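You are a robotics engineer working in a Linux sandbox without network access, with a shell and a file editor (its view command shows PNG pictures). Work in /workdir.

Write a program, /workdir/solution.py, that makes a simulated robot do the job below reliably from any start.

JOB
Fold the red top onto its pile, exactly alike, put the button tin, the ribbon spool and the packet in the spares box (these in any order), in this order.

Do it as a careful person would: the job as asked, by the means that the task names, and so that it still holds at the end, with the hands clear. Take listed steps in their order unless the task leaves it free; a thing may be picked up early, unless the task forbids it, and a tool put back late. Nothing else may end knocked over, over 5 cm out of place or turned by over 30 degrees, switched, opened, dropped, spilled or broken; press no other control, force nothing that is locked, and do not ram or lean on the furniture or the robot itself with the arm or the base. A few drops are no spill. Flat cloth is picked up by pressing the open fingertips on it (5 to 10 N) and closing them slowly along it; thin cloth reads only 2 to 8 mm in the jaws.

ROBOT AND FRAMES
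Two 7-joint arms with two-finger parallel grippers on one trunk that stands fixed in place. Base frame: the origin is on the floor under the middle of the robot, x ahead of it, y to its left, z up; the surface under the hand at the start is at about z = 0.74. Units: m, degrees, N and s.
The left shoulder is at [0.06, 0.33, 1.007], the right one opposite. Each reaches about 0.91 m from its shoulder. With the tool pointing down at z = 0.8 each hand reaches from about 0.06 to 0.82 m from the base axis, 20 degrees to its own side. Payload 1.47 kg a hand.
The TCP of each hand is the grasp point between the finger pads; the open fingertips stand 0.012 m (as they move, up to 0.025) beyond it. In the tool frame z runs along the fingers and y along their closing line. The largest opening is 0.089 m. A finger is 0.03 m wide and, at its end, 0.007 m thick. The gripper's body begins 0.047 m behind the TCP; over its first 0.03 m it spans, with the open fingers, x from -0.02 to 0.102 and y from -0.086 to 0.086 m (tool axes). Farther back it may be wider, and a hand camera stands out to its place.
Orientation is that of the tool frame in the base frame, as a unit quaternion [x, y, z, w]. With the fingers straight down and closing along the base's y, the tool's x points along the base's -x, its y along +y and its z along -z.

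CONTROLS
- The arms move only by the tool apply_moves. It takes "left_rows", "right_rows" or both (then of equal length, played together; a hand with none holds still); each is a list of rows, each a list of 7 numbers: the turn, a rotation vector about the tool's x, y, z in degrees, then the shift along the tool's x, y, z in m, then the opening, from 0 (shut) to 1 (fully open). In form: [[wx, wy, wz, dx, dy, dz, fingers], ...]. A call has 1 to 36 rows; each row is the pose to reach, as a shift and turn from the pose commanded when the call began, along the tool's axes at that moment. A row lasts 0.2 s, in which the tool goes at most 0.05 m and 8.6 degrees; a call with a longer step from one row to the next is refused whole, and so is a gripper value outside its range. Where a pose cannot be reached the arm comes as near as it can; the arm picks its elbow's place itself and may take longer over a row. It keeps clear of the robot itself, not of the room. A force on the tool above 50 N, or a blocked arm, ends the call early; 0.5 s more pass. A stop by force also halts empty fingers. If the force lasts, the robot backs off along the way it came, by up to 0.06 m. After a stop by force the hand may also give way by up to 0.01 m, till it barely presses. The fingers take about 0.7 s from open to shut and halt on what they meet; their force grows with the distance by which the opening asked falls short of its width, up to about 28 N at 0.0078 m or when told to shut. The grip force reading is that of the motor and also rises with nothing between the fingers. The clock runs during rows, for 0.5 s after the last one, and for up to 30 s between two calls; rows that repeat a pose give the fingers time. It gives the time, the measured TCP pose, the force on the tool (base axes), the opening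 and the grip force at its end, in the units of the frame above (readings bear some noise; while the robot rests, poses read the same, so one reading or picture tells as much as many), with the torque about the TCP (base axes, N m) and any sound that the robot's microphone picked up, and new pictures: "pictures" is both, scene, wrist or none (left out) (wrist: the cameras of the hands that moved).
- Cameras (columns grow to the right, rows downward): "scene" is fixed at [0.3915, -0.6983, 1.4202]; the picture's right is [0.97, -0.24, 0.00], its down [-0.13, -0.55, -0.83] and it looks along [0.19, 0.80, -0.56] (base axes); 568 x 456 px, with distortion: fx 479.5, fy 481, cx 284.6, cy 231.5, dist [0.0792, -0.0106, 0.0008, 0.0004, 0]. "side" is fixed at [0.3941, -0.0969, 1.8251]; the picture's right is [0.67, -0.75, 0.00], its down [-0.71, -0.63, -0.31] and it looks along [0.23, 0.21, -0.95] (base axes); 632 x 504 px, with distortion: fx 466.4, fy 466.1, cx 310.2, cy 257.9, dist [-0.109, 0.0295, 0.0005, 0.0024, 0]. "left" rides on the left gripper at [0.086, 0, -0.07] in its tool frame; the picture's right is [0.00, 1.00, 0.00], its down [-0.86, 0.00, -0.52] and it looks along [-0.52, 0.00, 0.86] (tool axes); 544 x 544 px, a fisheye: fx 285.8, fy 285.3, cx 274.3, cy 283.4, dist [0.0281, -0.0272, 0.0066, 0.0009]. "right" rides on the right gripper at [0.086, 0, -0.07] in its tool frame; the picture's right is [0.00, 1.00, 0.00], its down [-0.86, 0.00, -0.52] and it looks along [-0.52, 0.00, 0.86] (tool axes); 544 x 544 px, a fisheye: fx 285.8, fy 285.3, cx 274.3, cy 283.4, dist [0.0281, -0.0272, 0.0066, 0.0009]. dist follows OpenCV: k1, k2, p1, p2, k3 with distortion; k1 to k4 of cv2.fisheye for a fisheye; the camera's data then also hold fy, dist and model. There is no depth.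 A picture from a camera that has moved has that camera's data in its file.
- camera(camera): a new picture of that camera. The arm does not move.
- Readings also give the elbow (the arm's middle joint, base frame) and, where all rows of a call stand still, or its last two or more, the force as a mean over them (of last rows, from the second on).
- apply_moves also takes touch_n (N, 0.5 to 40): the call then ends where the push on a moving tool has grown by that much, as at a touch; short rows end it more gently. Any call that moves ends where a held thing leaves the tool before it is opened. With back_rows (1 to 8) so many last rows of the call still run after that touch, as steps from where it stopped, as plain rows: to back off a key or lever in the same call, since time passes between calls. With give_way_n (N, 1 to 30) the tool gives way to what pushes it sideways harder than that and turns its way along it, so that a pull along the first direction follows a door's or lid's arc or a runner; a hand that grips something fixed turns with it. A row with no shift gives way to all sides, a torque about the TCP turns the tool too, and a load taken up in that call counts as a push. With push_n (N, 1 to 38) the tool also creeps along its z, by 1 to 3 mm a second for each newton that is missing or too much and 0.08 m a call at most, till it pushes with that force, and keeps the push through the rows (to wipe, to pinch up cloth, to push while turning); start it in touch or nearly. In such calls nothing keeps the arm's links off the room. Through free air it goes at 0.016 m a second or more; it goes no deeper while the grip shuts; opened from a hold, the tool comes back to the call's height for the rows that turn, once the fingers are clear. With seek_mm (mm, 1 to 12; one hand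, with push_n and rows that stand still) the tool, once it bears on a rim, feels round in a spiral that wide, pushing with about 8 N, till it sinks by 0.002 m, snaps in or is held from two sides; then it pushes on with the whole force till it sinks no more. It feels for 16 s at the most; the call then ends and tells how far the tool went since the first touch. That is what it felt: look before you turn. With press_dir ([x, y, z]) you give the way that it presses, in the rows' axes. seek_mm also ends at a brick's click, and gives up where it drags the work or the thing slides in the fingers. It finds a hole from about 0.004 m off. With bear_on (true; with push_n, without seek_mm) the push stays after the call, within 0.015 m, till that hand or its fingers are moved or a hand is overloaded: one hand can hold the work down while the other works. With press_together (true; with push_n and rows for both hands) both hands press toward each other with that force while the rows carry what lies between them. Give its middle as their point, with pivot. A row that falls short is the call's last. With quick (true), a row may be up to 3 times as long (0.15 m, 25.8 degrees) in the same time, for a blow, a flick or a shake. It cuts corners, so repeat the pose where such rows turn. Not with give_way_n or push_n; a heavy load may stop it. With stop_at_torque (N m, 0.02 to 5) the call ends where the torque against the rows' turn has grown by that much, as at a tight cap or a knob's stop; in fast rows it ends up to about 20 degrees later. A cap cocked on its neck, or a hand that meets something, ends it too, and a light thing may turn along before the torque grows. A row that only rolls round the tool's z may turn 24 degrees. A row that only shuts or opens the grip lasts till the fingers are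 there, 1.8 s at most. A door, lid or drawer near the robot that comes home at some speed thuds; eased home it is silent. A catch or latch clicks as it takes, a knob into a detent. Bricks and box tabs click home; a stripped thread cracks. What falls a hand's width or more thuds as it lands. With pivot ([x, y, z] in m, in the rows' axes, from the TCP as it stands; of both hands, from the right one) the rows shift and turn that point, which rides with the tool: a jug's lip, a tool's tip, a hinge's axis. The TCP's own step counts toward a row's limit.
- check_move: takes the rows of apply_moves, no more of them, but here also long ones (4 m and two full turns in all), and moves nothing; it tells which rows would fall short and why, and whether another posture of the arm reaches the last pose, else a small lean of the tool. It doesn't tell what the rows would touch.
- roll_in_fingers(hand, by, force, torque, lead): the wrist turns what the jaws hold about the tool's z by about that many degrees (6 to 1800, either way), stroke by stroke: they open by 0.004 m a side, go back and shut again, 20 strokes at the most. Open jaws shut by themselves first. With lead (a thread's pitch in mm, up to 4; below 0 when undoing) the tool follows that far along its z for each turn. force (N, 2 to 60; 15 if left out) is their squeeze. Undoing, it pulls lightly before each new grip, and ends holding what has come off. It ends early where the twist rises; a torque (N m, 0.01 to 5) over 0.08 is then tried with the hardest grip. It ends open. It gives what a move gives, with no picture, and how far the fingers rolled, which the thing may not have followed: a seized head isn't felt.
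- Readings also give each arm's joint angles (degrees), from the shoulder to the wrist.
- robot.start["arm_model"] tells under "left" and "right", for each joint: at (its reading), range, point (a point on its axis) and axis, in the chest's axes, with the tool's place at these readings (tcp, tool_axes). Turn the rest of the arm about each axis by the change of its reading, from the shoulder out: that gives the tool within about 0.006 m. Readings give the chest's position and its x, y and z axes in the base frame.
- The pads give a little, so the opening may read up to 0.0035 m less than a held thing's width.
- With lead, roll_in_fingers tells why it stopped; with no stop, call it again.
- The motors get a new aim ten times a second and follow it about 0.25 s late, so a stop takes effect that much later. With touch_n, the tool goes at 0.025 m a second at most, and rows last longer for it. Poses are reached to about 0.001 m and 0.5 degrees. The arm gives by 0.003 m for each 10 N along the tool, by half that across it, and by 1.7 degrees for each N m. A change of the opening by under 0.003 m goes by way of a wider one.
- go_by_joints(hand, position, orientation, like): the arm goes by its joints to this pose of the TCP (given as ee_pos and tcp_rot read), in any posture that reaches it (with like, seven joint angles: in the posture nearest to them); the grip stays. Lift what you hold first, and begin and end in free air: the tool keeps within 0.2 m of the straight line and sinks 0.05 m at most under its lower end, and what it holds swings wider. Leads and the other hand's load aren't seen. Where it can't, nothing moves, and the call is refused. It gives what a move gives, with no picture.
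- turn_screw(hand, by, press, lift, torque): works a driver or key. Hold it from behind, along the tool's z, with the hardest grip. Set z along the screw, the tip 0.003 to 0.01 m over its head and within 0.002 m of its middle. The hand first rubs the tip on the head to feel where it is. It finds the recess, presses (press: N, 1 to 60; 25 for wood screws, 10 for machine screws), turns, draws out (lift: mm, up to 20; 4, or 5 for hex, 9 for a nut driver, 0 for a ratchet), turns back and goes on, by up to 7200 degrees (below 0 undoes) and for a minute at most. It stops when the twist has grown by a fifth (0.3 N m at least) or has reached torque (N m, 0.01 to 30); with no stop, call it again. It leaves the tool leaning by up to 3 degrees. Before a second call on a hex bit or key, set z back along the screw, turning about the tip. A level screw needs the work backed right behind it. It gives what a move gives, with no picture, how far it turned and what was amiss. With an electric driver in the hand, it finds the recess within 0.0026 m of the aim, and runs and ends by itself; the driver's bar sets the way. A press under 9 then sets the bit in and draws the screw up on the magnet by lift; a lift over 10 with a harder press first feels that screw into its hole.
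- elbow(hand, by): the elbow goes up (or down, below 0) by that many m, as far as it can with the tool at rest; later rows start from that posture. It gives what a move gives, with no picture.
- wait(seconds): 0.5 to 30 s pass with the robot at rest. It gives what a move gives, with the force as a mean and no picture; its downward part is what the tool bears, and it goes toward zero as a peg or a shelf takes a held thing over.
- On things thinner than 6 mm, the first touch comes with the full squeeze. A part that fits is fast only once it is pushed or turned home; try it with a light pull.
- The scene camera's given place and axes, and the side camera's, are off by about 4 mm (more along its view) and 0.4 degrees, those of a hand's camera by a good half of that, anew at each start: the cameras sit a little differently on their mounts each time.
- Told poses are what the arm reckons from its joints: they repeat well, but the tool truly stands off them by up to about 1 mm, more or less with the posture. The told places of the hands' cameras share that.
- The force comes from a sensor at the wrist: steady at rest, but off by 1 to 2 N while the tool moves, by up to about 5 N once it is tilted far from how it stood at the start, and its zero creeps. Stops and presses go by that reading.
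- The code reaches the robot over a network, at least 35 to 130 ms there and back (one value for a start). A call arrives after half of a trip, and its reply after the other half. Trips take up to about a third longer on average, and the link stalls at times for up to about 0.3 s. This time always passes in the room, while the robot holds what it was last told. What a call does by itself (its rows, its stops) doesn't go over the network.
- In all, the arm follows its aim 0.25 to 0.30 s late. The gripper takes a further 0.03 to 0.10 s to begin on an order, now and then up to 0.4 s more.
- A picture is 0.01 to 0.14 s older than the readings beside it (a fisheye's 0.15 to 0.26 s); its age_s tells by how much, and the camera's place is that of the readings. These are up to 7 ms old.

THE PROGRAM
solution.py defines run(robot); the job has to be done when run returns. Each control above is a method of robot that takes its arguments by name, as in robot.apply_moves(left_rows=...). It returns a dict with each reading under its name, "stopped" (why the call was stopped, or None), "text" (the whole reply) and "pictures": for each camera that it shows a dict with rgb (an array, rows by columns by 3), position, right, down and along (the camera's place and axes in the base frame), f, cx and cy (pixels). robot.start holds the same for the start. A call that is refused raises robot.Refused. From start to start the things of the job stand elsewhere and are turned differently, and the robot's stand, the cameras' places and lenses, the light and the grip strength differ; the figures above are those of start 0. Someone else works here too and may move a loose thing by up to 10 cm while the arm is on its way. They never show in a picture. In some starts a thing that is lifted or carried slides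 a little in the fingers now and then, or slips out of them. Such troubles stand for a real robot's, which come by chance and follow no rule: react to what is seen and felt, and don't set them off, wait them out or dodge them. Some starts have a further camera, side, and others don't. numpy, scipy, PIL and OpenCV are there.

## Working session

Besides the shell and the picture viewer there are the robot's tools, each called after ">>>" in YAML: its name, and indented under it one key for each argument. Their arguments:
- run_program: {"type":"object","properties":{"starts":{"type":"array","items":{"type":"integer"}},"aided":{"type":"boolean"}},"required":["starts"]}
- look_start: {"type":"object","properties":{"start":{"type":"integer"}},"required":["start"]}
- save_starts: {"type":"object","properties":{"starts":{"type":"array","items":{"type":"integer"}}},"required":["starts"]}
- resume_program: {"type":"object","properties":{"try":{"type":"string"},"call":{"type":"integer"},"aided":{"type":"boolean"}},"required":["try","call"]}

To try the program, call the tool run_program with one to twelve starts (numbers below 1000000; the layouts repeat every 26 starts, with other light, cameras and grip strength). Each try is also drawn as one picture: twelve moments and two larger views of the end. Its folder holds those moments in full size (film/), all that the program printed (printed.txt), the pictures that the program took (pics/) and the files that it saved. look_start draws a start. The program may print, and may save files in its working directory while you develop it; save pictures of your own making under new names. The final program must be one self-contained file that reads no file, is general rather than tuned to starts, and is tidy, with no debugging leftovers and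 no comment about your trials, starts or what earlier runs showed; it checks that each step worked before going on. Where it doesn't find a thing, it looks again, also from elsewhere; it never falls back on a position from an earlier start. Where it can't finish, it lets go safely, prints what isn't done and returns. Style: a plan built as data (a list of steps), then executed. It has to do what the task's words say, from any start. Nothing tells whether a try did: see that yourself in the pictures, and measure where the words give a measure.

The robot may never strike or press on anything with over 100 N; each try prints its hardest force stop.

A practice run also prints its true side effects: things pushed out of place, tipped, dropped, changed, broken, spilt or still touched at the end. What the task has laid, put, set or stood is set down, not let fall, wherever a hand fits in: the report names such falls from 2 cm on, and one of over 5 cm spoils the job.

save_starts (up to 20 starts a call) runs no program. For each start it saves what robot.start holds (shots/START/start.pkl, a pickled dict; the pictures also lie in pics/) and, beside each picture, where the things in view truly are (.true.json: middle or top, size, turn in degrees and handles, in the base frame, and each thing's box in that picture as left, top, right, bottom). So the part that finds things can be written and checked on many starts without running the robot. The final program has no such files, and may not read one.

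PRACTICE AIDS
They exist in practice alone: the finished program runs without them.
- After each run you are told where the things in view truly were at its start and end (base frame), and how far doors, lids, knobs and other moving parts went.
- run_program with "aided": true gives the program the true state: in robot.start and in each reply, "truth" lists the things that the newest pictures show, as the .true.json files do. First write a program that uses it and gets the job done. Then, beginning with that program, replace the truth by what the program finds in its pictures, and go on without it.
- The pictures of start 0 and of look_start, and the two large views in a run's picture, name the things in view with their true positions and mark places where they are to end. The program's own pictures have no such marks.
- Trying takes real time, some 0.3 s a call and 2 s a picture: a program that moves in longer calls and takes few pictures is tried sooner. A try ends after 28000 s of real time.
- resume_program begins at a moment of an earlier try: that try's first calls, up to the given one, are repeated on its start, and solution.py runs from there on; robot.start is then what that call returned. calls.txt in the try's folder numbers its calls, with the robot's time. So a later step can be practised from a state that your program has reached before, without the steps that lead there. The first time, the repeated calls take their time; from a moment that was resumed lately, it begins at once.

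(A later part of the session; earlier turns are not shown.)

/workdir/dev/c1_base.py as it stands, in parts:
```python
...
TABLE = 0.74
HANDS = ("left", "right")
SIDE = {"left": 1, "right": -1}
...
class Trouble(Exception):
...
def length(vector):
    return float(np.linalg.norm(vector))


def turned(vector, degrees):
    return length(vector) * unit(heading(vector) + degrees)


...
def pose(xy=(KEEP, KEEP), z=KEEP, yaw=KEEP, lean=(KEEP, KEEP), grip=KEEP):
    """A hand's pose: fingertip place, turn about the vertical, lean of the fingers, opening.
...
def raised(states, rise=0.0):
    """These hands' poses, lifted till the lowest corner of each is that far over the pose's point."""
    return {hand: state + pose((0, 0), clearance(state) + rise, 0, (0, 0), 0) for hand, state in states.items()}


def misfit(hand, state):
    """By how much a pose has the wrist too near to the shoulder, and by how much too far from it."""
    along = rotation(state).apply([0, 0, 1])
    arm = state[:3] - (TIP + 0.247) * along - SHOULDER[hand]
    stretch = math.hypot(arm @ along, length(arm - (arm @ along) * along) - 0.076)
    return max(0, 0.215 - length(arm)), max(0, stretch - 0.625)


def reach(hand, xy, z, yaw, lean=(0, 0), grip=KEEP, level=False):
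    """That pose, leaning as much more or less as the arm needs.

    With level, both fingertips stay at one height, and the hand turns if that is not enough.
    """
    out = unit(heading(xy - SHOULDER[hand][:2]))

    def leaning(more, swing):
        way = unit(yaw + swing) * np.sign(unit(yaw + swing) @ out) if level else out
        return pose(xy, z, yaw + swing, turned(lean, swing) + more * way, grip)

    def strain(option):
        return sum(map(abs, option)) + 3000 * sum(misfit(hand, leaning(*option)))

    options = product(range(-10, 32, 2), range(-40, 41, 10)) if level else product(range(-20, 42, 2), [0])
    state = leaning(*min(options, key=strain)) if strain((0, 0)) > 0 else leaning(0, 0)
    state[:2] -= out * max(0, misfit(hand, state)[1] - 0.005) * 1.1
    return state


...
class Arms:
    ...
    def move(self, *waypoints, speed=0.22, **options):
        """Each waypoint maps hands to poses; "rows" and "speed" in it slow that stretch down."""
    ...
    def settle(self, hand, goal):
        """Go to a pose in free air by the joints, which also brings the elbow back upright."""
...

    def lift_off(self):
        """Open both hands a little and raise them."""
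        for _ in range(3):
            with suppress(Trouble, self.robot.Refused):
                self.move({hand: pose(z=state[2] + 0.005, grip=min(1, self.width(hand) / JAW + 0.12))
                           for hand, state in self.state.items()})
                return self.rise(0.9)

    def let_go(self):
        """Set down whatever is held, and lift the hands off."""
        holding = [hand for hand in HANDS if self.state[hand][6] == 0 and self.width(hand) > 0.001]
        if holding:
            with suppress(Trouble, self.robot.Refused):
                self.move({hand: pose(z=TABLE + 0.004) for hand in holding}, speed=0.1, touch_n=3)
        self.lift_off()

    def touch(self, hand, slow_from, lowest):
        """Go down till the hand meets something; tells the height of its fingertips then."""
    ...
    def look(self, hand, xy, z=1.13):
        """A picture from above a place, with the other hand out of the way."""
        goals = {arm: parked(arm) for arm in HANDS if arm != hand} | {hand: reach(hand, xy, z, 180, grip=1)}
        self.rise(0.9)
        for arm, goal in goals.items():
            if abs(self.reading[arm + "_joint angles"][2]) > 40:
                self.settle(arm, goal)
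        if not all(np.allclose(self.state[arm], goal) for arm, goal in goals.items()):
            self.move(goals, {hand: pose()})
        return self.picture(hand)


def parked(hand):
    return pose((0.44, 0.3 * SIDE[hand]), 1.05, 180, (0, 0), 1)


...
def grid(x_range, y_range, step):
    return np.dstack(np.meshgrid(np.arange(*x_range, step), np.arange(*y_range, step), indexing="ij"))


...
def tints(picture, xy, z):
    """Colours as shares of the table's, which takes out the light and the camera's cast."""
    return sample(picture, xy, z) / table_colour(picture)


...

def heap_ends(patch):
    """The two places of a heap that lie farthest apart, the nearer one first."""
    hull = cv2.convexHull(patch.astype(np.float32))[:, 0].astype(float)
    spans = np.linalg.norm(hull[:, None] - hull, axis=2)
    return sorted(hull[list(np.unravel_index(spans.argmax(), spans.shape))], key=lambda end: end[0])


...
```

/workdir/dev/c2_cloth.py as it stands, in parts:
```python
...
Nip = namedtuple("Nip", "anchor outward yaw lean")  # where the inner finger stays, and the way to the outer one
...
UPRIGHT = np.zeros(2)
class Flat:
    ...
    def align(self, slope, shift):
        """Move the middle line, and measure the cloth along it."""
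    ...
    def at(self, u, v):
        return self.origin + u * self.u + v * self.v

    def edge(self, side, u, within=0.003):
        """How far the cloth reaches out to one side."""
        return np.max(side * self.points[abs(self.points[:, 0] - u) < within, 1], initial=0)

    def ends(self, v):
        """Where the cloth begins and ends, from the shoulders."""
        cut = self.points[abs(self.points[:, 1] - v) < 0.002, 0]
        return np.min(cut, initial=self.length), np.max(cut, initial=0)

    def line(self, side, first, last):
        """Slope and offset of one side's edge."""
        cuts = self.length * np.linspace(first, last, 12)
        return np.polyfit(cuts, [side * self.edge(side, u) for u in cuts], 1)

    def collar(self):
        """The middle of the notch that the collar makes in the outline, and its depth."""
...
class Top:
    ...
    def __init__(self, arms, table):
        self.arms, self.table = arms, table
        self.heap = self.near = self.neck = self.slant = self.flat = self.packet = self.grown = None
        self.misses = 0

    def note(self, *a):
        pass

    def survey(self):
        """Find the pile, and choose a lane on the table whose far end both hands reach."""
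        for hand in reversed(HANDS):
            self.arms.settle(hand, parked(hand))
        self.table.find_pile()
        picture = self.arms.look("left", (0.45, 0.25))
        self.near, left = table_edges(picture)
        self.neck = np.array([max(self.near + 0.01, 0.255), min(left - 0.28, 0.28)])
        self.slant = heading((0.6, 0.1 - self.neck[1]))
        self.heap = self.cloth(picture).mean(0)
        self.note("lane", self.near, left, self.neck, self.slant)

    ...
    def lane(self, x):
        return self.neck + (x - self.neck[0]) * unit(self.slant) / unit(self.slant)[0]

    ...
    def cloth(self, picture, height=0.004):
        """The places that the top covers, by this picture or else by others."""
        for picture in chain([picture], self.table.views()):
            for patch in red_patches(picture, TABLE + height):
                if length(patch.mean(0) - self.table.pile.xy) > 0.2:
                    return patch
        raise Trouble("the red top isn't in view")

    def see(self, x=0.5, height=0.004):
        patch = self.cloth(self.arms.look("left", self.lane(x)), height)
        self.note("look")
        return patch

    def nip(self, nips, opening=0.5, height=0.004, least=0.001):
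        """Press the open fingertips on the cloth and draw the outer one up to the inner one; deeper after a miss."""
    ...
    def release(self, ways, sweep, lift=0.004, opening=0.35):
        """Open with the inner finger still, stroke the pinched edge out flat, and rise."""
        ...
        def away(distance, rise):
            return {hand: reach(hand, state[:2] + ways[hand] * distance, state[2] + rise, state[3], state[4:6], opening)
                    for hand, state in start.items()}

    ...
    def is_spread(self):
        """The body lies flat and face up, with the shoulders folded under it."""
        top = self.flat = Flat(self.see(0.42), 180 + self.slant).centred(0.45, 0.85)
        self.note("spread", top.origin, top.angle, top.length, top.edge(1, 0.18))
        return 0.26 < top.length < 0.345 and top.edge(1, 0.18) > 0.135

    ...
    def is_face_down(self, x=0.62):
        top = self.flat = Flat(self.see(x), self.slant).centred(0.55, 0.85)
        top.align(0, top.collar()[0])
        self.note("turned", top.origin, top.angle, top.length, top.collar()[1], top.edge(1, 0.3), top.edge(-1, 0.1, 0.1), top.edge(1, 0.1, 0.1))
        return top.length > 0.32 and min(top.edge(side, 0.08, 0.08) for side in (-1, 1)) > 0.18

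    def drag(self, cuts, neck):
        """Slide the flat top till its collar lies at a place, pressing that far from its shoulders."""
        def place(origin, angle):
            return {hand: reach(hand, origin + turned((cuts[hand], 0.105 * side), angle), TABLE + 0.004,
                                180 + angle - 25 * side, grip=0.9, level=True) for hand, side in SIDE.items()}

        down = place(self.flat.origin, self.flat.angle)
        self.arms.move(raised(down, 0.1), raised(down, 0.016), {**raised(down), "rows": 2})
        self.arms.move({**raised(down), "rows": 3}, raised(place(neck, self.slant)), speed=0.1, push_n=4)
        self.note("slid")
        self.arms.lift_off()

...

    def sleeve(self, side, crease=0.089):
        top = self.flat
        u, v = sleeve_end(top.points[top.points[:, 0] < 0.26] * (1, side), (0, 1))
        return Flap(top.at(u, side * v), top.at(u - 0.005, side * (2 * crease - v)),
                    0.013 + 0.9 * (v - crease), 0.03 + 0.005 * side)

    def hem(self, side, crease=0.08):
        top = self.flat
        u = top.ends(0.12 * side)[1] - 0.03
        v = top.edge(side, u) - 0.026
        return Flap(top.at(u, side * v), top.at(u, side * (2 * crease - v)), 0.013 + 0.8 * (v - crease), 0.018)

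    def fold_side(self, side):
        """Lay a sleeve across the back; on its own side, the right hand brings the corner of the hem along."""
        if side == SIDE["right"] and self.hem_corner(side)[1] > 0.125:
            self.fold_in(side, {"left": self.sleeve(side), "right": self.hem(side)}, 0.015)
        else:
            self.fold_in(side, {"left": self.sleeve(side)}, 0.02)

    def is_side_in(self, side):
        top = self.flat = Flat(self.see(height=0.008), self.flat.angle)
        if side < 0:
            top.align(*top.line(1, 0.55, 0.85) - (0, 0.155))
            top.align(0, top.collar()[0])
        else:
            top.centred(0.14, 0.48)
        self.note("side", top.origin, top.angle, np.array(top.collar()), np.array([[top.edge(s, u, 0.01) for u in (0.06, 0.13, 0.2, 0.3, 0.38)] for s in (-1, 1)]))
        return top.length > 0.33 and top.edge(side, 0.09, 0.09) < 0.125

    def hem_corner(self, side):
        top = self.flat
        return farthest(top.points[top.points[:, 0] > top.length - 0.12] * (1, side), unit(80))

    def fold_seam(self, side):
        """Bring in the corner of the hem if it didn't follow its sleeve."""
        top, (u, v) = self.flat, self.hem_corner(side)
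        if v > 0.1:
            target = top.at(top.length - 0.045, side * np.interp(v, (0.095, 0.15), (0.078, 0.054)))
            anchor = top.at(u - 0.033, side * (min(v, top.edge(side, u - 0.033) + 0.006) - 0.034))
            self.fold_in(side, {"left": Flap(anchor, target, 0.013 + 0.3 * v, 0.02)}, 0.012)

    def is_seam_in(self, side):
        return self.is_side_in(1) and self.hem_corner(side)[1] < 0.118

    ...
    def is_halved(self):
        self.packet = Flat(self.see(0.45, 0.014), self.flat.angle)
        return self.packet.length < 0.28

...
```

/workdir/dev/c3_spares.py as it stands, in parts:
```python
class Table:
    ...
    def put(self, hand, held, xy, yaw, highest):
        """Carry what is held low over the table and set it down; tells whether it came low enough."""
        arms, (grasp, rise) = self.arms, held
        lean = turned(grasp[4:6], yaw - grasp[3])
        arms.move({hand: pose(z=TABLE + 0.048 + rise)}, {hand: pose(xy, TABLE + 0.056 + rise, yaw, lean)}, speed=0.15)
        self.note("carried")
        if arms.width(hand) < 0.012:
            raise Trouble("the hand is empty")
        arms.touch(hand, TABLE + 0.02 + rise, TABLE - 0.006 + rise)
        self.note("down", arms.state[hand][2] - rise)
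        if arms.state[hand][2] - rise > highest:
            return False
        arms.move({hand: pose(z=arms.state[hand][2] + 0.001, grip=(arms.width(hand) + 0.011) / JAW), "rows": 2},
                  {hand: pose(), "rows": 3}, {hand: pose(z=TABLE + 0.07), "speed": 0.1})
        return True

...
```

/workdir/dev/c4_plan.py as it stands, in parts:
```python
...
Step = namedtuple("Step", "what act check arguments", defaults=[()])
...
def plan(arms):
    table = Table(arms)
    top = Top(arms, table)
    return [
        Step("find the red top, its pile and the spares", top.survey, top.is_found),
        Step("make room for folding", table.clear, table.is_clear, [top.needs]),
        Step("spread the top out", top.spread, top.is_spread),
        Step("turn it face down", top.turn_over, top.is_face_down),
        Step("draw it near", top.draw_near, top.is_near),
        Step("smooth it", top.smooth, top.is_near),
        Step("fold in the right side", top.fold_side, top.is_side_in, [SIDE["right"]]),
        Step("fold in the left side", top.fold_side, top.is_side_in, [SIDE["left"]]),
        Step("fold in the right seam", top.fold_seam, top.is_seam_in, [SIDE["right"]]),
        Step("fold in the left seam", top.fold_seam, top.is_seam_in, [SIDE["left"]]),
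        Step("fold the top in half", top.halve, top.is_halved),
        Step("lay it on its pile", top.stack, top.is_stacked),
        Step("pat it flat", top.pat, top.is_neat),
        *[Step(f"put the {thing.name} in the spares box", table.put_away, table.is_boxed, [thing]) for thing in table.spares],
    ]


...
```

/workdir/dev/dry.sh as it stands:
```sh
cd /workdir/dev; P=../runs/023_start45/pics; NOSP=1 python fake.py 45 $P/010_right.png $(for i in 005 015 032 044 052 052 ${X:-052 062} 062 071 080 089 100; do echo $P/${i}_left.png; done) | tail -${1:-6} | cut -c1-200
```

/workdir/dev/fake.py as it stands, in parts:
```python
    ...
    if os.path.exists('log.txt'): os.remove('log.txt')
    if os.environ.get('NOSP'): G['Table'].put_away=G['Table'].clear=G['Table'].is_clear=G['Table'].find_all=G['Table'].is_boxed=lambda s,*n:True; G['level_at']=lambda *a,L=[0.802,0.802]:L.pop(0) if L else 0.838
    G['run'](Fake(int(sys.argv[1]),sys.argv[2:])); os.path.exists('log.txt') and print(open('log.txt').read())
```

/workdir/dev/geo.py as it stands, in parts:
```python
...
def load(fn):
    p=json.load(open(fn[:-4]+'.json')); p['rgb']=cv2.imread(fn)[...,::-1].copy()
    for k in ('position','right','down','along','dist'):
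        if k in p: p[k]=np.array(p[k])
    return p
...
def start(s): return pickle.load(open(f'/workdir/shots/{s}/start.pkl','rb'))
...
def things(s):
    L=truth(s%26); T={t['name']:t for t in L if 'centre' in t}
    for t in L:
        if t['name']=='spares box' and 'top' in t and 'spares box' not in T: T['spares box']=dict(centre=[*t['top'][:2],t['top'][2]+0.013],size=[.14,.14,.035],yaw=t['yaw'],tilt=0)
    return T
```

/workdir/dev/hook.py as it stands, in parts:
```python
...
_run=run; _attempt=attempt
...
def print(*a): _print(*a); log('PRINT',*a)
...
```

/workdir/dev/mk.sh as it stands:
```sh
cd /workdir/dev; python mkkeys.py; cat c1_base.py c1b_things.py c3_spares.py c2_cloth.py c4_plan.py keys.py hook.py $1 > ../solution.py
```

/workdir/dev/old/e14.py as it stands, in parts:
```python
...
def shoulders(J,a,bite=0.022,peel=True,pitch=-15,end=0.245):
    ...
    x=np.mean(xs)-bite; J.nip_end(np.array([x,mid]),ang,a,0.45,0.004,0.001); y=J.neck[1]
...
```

```bash
cd /workdir/dev && cat > ed.py <<'EOF'
def edit(f,*pairs):
    s=open(f).read()
    for a,b in pairs:
        assert a in s,(f,a)
        s=s.replace(a,b)
    open(f,'w').write(s)
def between(f,a,b,new):
    s=open(f).read(); i=s.index(a); j=s.index(b,i); open(f,'w').write(s[:i]+new+s[j:])
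EOF
mkdir -p old/v27 && cp c*.py old/v27/ && python - <<'EOF'
from ed import *
edit('c1_base.py',
('''    def lift_off(self):
''','''    def park(self):
        """Bring both arms back to an easy posture; one may have to wait for the other."""
        waiting = ["right", "left"]
        for hand in waiting * 2:
            if hand in waiting:
                with suppress(Trouble, self.robot.Refused):
                    self.settle(hand, parked(hand))
                    waiting.remove(hand)

    def lift_off(self):
'''),
('''        """Set down whatever is held, and lift the hands off."""''','''        """Set down whatever is held, and take the hands away."""'''),
('''touch_n=3)
        self.lift_off()
''','''touch_n=3)
        self.lift_off()
        self.park()
'''),
('''        for arm, goal in goals.items():
            if abs(self.reading[arm + "_joint angles"][2]) > 40:
                self.settle(arm, goal)
''','''        if any(abs(self.reading[arm + "_joint angles"][2]) > 40 for arm in HANDS):
            self.park()
'''),
('''def heap_ends(patch):''','''def board_edge(picture):
    """How far to the left (y) the green boards reach."""
    xy = grid((0.3, 0.74), (-0.2, 0.1), 0.004)
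    red, green, _ = np.moveaxis(tints(picture, xy, TABLE + 0.004), -1, 0)
    return xy[ndimage.binary_opening(red < 0.9 * np.minimum(green, 0.85), iterations=3), 1].max(initial=-0.2)


def heap_ends(patch):'''))
edit('c3_spares.py',
('''        lean = turned(grasp[4:6], yaw - grasp[3])
        arms.move({hand: pose(z=TABLE + 0.048 + rise)}, {hand: pose(xy, TABLE + 0.056 + rise, yaw, lean)}, speed=0.15)
''','''        there = reach(hand, xy, TABLE + 0.056 + rise, yaw, turned(grasp[4:6], yaw - grasp[3]))
        arms.move({hand: pose(z=TABLE + 0.048 + rise)}, {hand: there}, speed=0.15)
'''))
f='c2_cloth.py'
edit(f,('''        for hand in reversed(HANDS):
            self.arms.settle(hand, parked(hand))
''','''        self.arms.park()
'''),
("self.neck = self.slant =","self.neck = self.slant = self.middle ="),
('''    def see(self, x=0.5, height=0.004):
        patch = self.cloth(self.arms.look("left", self.lane(x)), height)
        self.note("look")
        return patch
''','''    def see(self, xy, height=0.004):
        return self.cloth(self.arms.look("left", xy), height)
'''),
("self.see(0.42)","self.see(self.lane(0.42))"),("self.see(x)","self.see(self.lane(x))"),
("self.see(height=0.008)","self.see(self.flat.at(0.25, 0), 0.008)"),("self.see(0.45, 0.014)","self.see(self.flat.at(0.2, 0), 0.014)"),
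("        return self.origin + u * self.u + v * self.v","        return self.origin + turned((u, v), self.angle)"))
between(f,"    def drag(","    def sleeve(",'''    def drag(self, presses, neck, angle):
        """Slide the flat top till its collar lies at a place; each hand presses on it at its (u, v)."""
        def place(origin, turn):
            return {hand: reach(hand, origin + turned(presses[hand], turn), TABLE + 0.005,
                                180 + turn - 25 * side, grip=0.9, level=True) for hand, side in SIDE.items()}

        down = place(self.flat.origin, self.flat.angle)
        self.arms.move({"left": raised(down, 0.1)["left"]}, raised(down, 0.1), raised(down, 0.016), {**raised(down), "rows": 2})
        self.arms.move({**raised(down), "rows": 3}, raised(place(neck, angle)), speed=0.1, push_n=4)
        self.flat.origin, self.flat.angle = neck, angle
        self.note("slid")
        self.arms.lift_off()

    def draw_near(self):
        self.drag({hand: (self.flat.ends(0.105 * side)[0] + 0.018, 0.105 * side) for hand, side in SIDE.items()},
                  self.neck, self.slant)

    def is_near(self):
        return self.is_face_down(0.5) and length(self.flat.origin - self.neck) < 0.06

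    def smooth(self):
        """Pull out a pleat or a tucked collar: drag the top away by its hem, and back by its shoulders."""
        if self.flat.length < 0.416 or self.flat.collar()[1] < 0.007:
            self.drag({hand: (self.flat.length - 0.06, 0.105 * side) for hand, side in SIDE.items()},
                      self.lane(0.41), self.slant)
            if self.is_face_down():
                self.draw_near()

    def slide_over(self):
        """Slide the top as far toward the middle as there is room, so that both hands reach its left side."""
        board = board_edge(self.arms.look("left", self.flat.at(0.25, 0)))
        limits = [board + 0.095, self.table.pile.xy[1] + 0.31, *(thing.xy[1] + 0.12 for thing in self.table.spares)]
        self.middle = np.array([self.neck[0], np.clip(max(limits), 0.04, 0.125)])
        self.note("middle", np.array(limits))
        self.drag({"left": (0.05, -0.03), "right": (0.36, -0.03)}, self.middle, 0)

    def is_in_middle(self):
        return self.is_side_in(SIDE["right"]) and length(self.flat.origin - self.middle) < 0.05

    def fold_in(self, side, flaps, sweep):
        """Turn one side of the top inward, by the flap given for each hand; the right hand finishes first."""
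        arms, outward, yaw = self.arms, side * self.flat.v, 180 + self.flat.angle

        def over(hand, share, drop=0.0, lean=0):
            anchor, target, peak, low = flaps[hand]
            return reach(hand, anchor + share * (target - anchor), TABLE + peak + drop * (low - peak), yaw, lean * outward)

        arms.move({"left": reach("left", flaps["left"].anchor, 0.9, yaw, grip=0.5)})
        self.nip({hand: Nip(flap.anchor, outward, yaw, UPRIGHT) for hand, flap in flaps.items()})
        arms.move(*[{hand: over(hand, share) for hand in flaps} for share in (0.4, 0.56)])
        if "right" in flaps:
            arms.move({"left": over("left", 0.85, 0.55), "right": over("right", 1, 1)})
            self.release({"right": -outward}, 0.015)
            arms.move({"right": parked("right")})
        arms.move({"left": over("left", 1, 1, 38)})
        self.release({"left": -outward}, sweep)

''')
between(f,"    def fold_side(","    def is_side_in(",'''    def fold_side(self, side):
        """Lay a sleeve across the back, and with it the corner of the hem."""
        self.fold_in(side, {"left": self.sleeve(side), "right": self.hem(side)} if self.hem_corner(side)[1] > 0.125
                     else {"left": self.sleeve(side)}, 0.02)

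''')
EOF
cat > t_board.py <<'EOF'
import re
from geo import *
G={}; exec(open('c1_base.py').read(),G)
for d in sorted(glob.glob('/workdir/runs/02[3-7]_start*')):
    s=int(re.search(r'start(\d+)',d).group(1))
    l=[f for f in sorted(glob.glob(d+'/pics/*_left.png'))[1:] if json.load(open(f[:-3]+'json'))['position'][2]>1.21]
    b=things(s).get('spares board')
    if len(l)>6: print(s%26,[round(float(G['board_edge'](load(f))),3) for f in l[-4:-2]],b and round(b['centre'][1]+0.16+0.085*abs(np.sin(np.radians(b['yaw']+90))),3),end=' | ')
EOF
python t_board.py
cat > e24.py <<'EOF'
_plan=plan
def plan(arms): return _plan(arms)[:-4]
def main(robot): _run(robot)
EOF
sh mk.sh e24.py; X="052 062 062" sh dry.sh 30
```

```text
2 [-0.1, -0.1] None | 3 [-0.104, -0.104] None | 4 [-0.2, -0.2] -0.2 | 5 [-0.108, -0.108] -0.116 | 6 [-0.2, -0.2] -0.2 | 8 [-0.004, -0.004] None | 10 [-0.104, -0.104] None | 11 [-0.088, -0.088] None | 12 [-0.2, -0.2] -0.204 | 14 [-0.164, -0.164] None | 15 [-0.2, -0.2] None | 19 [-0.076, -0.076] None | 2 [-0.1, -0.1] None | 3 [-0.104, -0.104] None | 4 [-0.2, -0.2] -0.2 | 5 [-0.108, -0.108] -0.116 | 6 [-0.2, -0.2] -0.2 | 7 [-0.116, -0.116] None | 10 [-0.104, -0.1] None | 11 [-0.06, -0.064] None | 12 [-0.2, -0.2] -0.204 | 14 [-0.164, -0.164] None | 17 [-0.152, -0.152] -0.15 | 19 [-0.076, -0.076] None | 22 [-0.02, -0.02] None | 23 [-0.108, -0.108] -0.1 | 24 [-0.004, -0.004] None | 25 [-0.092, -0.092] -0.092 | 0 [-0.108, -0.108] -0.1 | 1 [-0.104, -0.108] -0.1 | 9 [-0.104, -0.104] -0.1 | 13 [-0.06, -0.06] None | 16 [-0.12, -0.12] -0.11 | 18 [-0.096, -0.096] None | 20 [-0.04, -0.04] -0.037 | 21 [-0.128, -0.128] -0.119 | 23 [-0.108, -0.108] -0.1 | 25 [-0.092, -0.092] -0.092 | 0 [-0.108, -0.108] -0.1 | 2 [-0.1, -0.1] None | 4 [-0.2, -0.2] -0.2 | 5 [-0.108, -0.108] -0.116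 | 9 [-0.104, -0.104] -0.1 | 13 [-0.06, -0.06] None | 14 [-0.164, -0.164] None | 16 [-0.12, -0.12] -0.11 | 18 [-0.096, -0.096] None | 20 [-0.04, -0.04] -0.037 | 1 [-0.108, -0.112] -0.1 | 2 [-0.104, -0.104] None | 3 [-0.104, -0.104] None | 6 [-0.2, -0.2] -0.2 | 7 [-0.116, -0.116] None | 8 [0.016, 0.016] None | 9 [-0.108, -0.108] -0.1 | 10 [-0.096, -0.096] None | 11 [-0.056, -0.056] None | 12 [-0.2, -0.2] -0.204 | 13 [-0.068, -0.068] None | 15 [-0.2, -0.2] None | [release] 121/1 l:[0.372,0.204,0.803] y166 l[0,0] Fz0 w4.5 j0 r:[0.624,0.123,0.758] y166 l[5,4] Fz0 w4.5 j0
[release] 128/1 l:[0.379,0.235,0.765] y166 l[-9,-37] Fz0 w4.5 j0
[side] 133/1 [0.265, 0.244] -13.673 [0.0, 0.01] [[0.082, 0.08, 0.081, 0.083, 0.13], [0.198, 0.221, 0.155, 0.156, 0.157]]
[shut] 142/1 l:[0.425,0.404,0.743] y166 l[0,0] Fz0 w4.5 j0 r:[0.631,0.241,0.749] y206 l[27,13] Fz0 w4.5 j0
[release] 145/1 l:[0.379,0.233,0.807] y166 l[0,0] Fz0 w4.5 j0 r:[0.632,0.189,0.758] y166 l[12,11] Fz0 w4.5 j0
[release] 152/1 l:[0.37,0.203,0.775] y166 l[9,37] Fz0 w4.5 j0
[side] 157/1 [0.299, 0.328] -29.338 [0.004, 0.004] [[0.16, 0.143, 0.121, 0.094, 0.118], [0.157, 0.142, 0.126, 0.152, 0.119]]
TROUBLE check failed: fold in the left side
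[side] 158/1 [0.264, 0.242] -14.588 [0.0, 0.01] [[0.079, 0.076, 0.076, 0.076, 0.125], [0.203, 0.223, 0.16, 0.162, 0.165]]
[shut] 167/1 l:[0.425,0.404,0.743] y165 l[0,0] Fz0 w4.5 j0 r:[0.631,0.24,0.749] y205 l[27,13] Fz0 w4.5 j0
[release] 170/1 l:[0.375,0.228,0.809] y165 l[0,0] Fz0 w4.5 j0 r:[0.627,0.175,0.758] y165 l[10,9] Fz0 w4.5 j0
[release] 176/1 l:[0.366,0.197,0.775] y165 l[10,37] Fz0 w4.5 j0
[side] 181/1 [0.267, 0.25] -14.906 [-0.006, 0.01] [[0.088, 0.084, 0.084, 0.082, 0.131], [0.087, 0.084, 0.083, 0.115, 0.124]]
[shut] 187/1 l:[0.571,0.092,0.743] y165 l[0,0] Fz0 w4.5 j0
[release] 190/1 l:[0.596,0.098,0.76] y165 l[-10,-37] Fz0 w4.5 j0
[side] 195/1 [0.265, 0.245] -12.085 [-0.006, 0.011] [[0.088, 0.085, 0.082, 0.07, 0.062], [0.088, 0.084, 0.082, 0.113, 0.134]]
[shut] 201/1 l:[0.601,0.271,0.743] y168 l[0,0] Fz0 w4.5 j0
[release] 204/1 l:[0.651,0.221,0.76] y168 l[8,37] Fz0 w4.5 j0
[side] 209/1 [0.281, 0.256] -16.859 [-0.004, 0.01] [[0.088, 0.086, 0.088, 0.084, 0.078], [0.087, 0.088, 0.086, 0.088, 0.081]]
[shut] 219/1 l:[0.665,0.198,0.747] y253 l[-3,-11] Fz0 w4.5 j0 r:[0.633,0.092,0.747] y73 l[3,11] Fz0 w4.5 j0
[release] 223/1 l:[0.323,0.302,0.766] y253 l[-3,-11] Fz0 w4.5 j0 r:[0.291,0.195,0.766] y73 l[3,11] Fz0 w4.5 j0
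[pile] 233/1 [0.366, -0.334] 2.862 [0.217, 0.181] 0.802 0.926
[packet] 233/1 0.193 0.204 2.192 0.194
[shut] 243/1 l:[0.442,0.29,0.747] y255 l[-9,-10] Fz0 w4.5 j0 r:[0.404,0.144,0.747] y75 l[-3,13] Fz0 w4.5 j0
[hang] 245/1 l:[0.345,0.315,1.045] y255 l[-3,-12] Fz0 w4.5 j0 r:[0.307,0.17,1.045] y75 l[3,12] Fz0 w4.5 j0 scene
[release] 253/1 l:[0.299,-0.264,0.83] y273 l[1,-12] Fz0 w4.5 j0 r:[0.307,-0.414,0.83] y93 l[-1,12] Fz0 w4.5 j0
[end] 261/1 scene 0.036 477
[offset] 261/1 [0.004, 0.0] -0.002 0.924
PRINT All done.
```

```bash
cd /workdir/dev && python - <<'EOF'
from ed import *
edit('c2_cloth.py',('''            top.align(*top.line(1, 0.55, 0.85) - (0, 0.155))
''','''            width = top.edge(1, 0.25) + top.edge(-1, 0.25)
            top.align(*top.line(1, 0.55, 0.85) - (0, min(0.155, width - 0.08)))
'''),("return self.is_side_in(1) and self.hem_corner","return self.is_side_in(side) and self.hem_corner"))
between('c4_plan.py','        Step("fold in the left side"','        Step("fold the top in half"','''        Step("bring in the right corner", top.fold_corner, top.is_corner_in, [SIDE["right"]]),
        Step("slide the top to the middle", top.slide_over, top.is_in_middle),
        Step("fold in the left side", top.fold_side, top.is_side_in, [SIDE["left"]]),
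        Step("bring in the left corner", top.fold_corner, top.is_corner_in, [SIDE["left"]]),
''')
edit('c2_cloth.py',("fold_seam","fold_corner"),("is_seam_in","is_corner_in"),("Bring in the corner of the hem if it didn't follow its sleeve.","Bring in the corner of the hem if it still sticks out."))
EOF
sh mk.sh e24.py; X="052 062 062 062" sh dry.sh 60 | grep -E "middle|Trace|Error|PRINT|TROUB"
```

```text
TROUBLE check failed: bring in the right corner
TROUBLE check failed: bring in the right corner
Traceback (most recent call last):
TypeError: 'NoneType' object is not subscriptable
PRINT failed
```

```bash
cd /workdir/dev && ls ../runs/028_start38/pics | grep png | tr '\n' ' '; sed -i "s/if os.environ.get('NOSP'): /if os.environ.get('NOSP'): G['spares']=list; /" fake.py; cat > dry.sh <<'EOF'
cd /workdir/dev; P=../runs/028_start38/pics; L=$(ls $P | grep left.png | cut -c1-3 | tr '\n' ' '); echo $L; NOSP=1 python fake.py 38 $P/007_right.png $(for i in $X; do echo $P/${i}_left.png; done) | tail -${1:-6} | cut -c1-200
EOF
```

```text
000_left.png 000_right.png 000_scene.png 000_side.png 005_right.png 007_left.png 010_right.png 012_right.png 014_left.png 017_right.png 021_right.png 034_right.png 037_left.png 049_scene.png 057_left.png 069_left.png 078_left.png 081_left.png 091_left.png 100_left.png 111_left.png 112_left.png 113_left.png 124_left.png 126_right.png 128_right.png 135_scene.png 142_right.png 144_right.png 145_scene.png 
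```

```bash
cd /workdir/dev && sed -i 's/007_right/012_right/' dry.sh && X="014 037 057 069 078 081 091 091 091 100 111 112 124" sh dry.sh 40
```

```text
000 007 014 037 057 069 078 081 091 100 111 112 113 124
All done.
[pile] 11/0 [0.355, -0.424] 0.0 [0.218, 0.184] 0.802 0.917
[lane] 13/0 0.19 0.429 [0.255, 0.149] -4.669
[ready] 21/0 [0, 0, 0, 0, 0, 0, np.float64(36.51750208907106)]
[shut] 26/0 l:[0.323,-0.086,0.747] y162 l[19,-6] Fz0 w4.5 j0 r:[0.481,-0.008,0.747] y125 l[-12,16] Fz0 w4.5 j0
[taut] 38/0 l:[0.442,0.401,1.14] y55 l[0,0] Fz0 w4.5 j0 r:[0.398,-0.13,1.14] y215 l[0,0] Fz0 w4.5 j0 0.266 0.0 0.0 scene
[release] 43/0 l:[0.528,0.39,0.748] y55 l[0,0] Fz0 w4.5 j0 r:[0.485,-0.133,0.748] y215 l[0,0] Fz0 w4.5 j0
[spread] 50/0 [0.529, 0.116] 175.285 0.316 0.158
[page] 50/0 0.292 0.628
[shut] 61/0 l:[0.249,0.265,0.751] y265 l[-3,-40] Fz0 w4.5 j0 r:[0.229,0.016,0.746] y85 l[1,12] Fz0 w4.5 j0
[release] 66/0 l:[0.875,0.213,0.748] y265 l[30,-4] Fz0 w4.5 j0 r:[0.855,-0.036,0.751] y85 l[38,14] Fz0 w4.5 j0
[turned] 73/0 [0.513, 0.137] -7.371 0.427 0.013 0.151 0.235 0.236
[slid] 82/0
[turned] 87/0 [0.258, 0.153] -5.234 0.434 0.016 0.149 0.233 0.232
[turned] 87/1 [0.258, 0.152] -5.013 0.434 0.015 0.149 0.232 0.233
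[shut] 95/1 l:[0.372,-0.058,0.743] y175 l[0,0] Fz0 w4.5 j0 r:[0.645,-0.02,0.743] y175 l[0,0] Fz0 w4.5 j0
[release] 98/1 l:[0.384,0.129,0.804] y175 l[0,0] Fz0 w4.5 j0 r:[0.655,0.095,0.758] y175 l[7,5] Fz0 w4.5 j0
[release] 104/1 l:[0.386,0.162,0.765] y175 l[-3,-38] Fz0 w4.5 j0
[side] 109/1 [0.265, 0.149] -3.989 [0.0, 0.015] [[0.083, 0.082, 0.083, 0.084, 0.084], [0.163, 0.226, 0.146, 0.146, 0.147]]
[side] 110/1 [0.265, 0.149] -3.987 [0.0, 0.015] [[0.083, 0.082, 0.083, 0.084, 0.085], [0.162, 0.226, 0.145, 0.146, 0.146]]
[middle] 111/1 [-0.105, -0.114]
[slid] 119/1
[side] 124/1 [0.257, 0.045] -1.218 [0.0, 0.013] [[0.088, 0.083, 0.081, 0.081, 0.083], [0.166, 0.233, 0.149, 0.151, 0.151]]
[shut] 133/1 l:[0.381,0.245,0.743] y179 l[0,0] Fz0 w4.5 j0 r:[0.65,0.162,0.749] y179 l[28,-1] Fz0 w4.5 j0
[release] 135/1 l:[0.373,0.053,0.811] y179 l[0,0] Fz0 w4.5 j0 r:[0.648,0.072,0.758] y179 l[3,2] Fz0 w4.5 j0
[release] 142/1 l:[0.371,0.019,0.775] y179 l[1,38] Fz0 w4.5 j0
[side] 147/1 [0.259, 0.057] -1.645 [-0.01, 0.013] [[0.096, 0.092, 0.088, 0.085, 0.083], [0.097, 0.091, 0.089, 0.09, 0.086]]
PRINT All done.
```

```bash
cd /workdir/dev && python - <<'EOF'
from ed import *
edit('c1_base.py',('''    options = product(range(-10, 32, 2), range(-40, 41, 10)) if level''','''    most = 30 if misfit(hand, leaning(0, 0))[1] else 16
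    options = product(range(-10, most + 1, 2), range(-40, 41, 10)) if level'''))
EOF
sh mk.sh e24.py; X="014 037 057 069 078 081 091 091 091 100 111 112 124" sh dry.sh 40 | grep -E "shut|PRINT"
```

```text
[shut] 26/0 l:[0.323,-0.086,0.747] y162 l[19,-6] Fz0 w4.5 j0 r:[0.481,-0.008,0.747] y125 l[-12,16] Fz0 w4.5 j0
[shut] 61/0 l:[0.245,0.254,0.747] y235 l[-11,-16] Fz0 w4.5 j0 r:[0.229,0.016,0.746] y85 l[1,12] Fz0 w4.5 j0
[shut] 95/1 l:[0.372,-0.058,0.743] y175 l[0,0] Fz0 w4.5 j0 r:[0.645,-0.02,0.743] y175 l[0,0] Fz0 w4.5 j0
[shut] 133/1 l:[0.381,0.245,0.743] y179 l[0,0] Fz0 w4.5 j0 r:[0.65,0.162,0.749] y179 l[28,-1] Fz0 w4.5 j0
PRINT All done.
```

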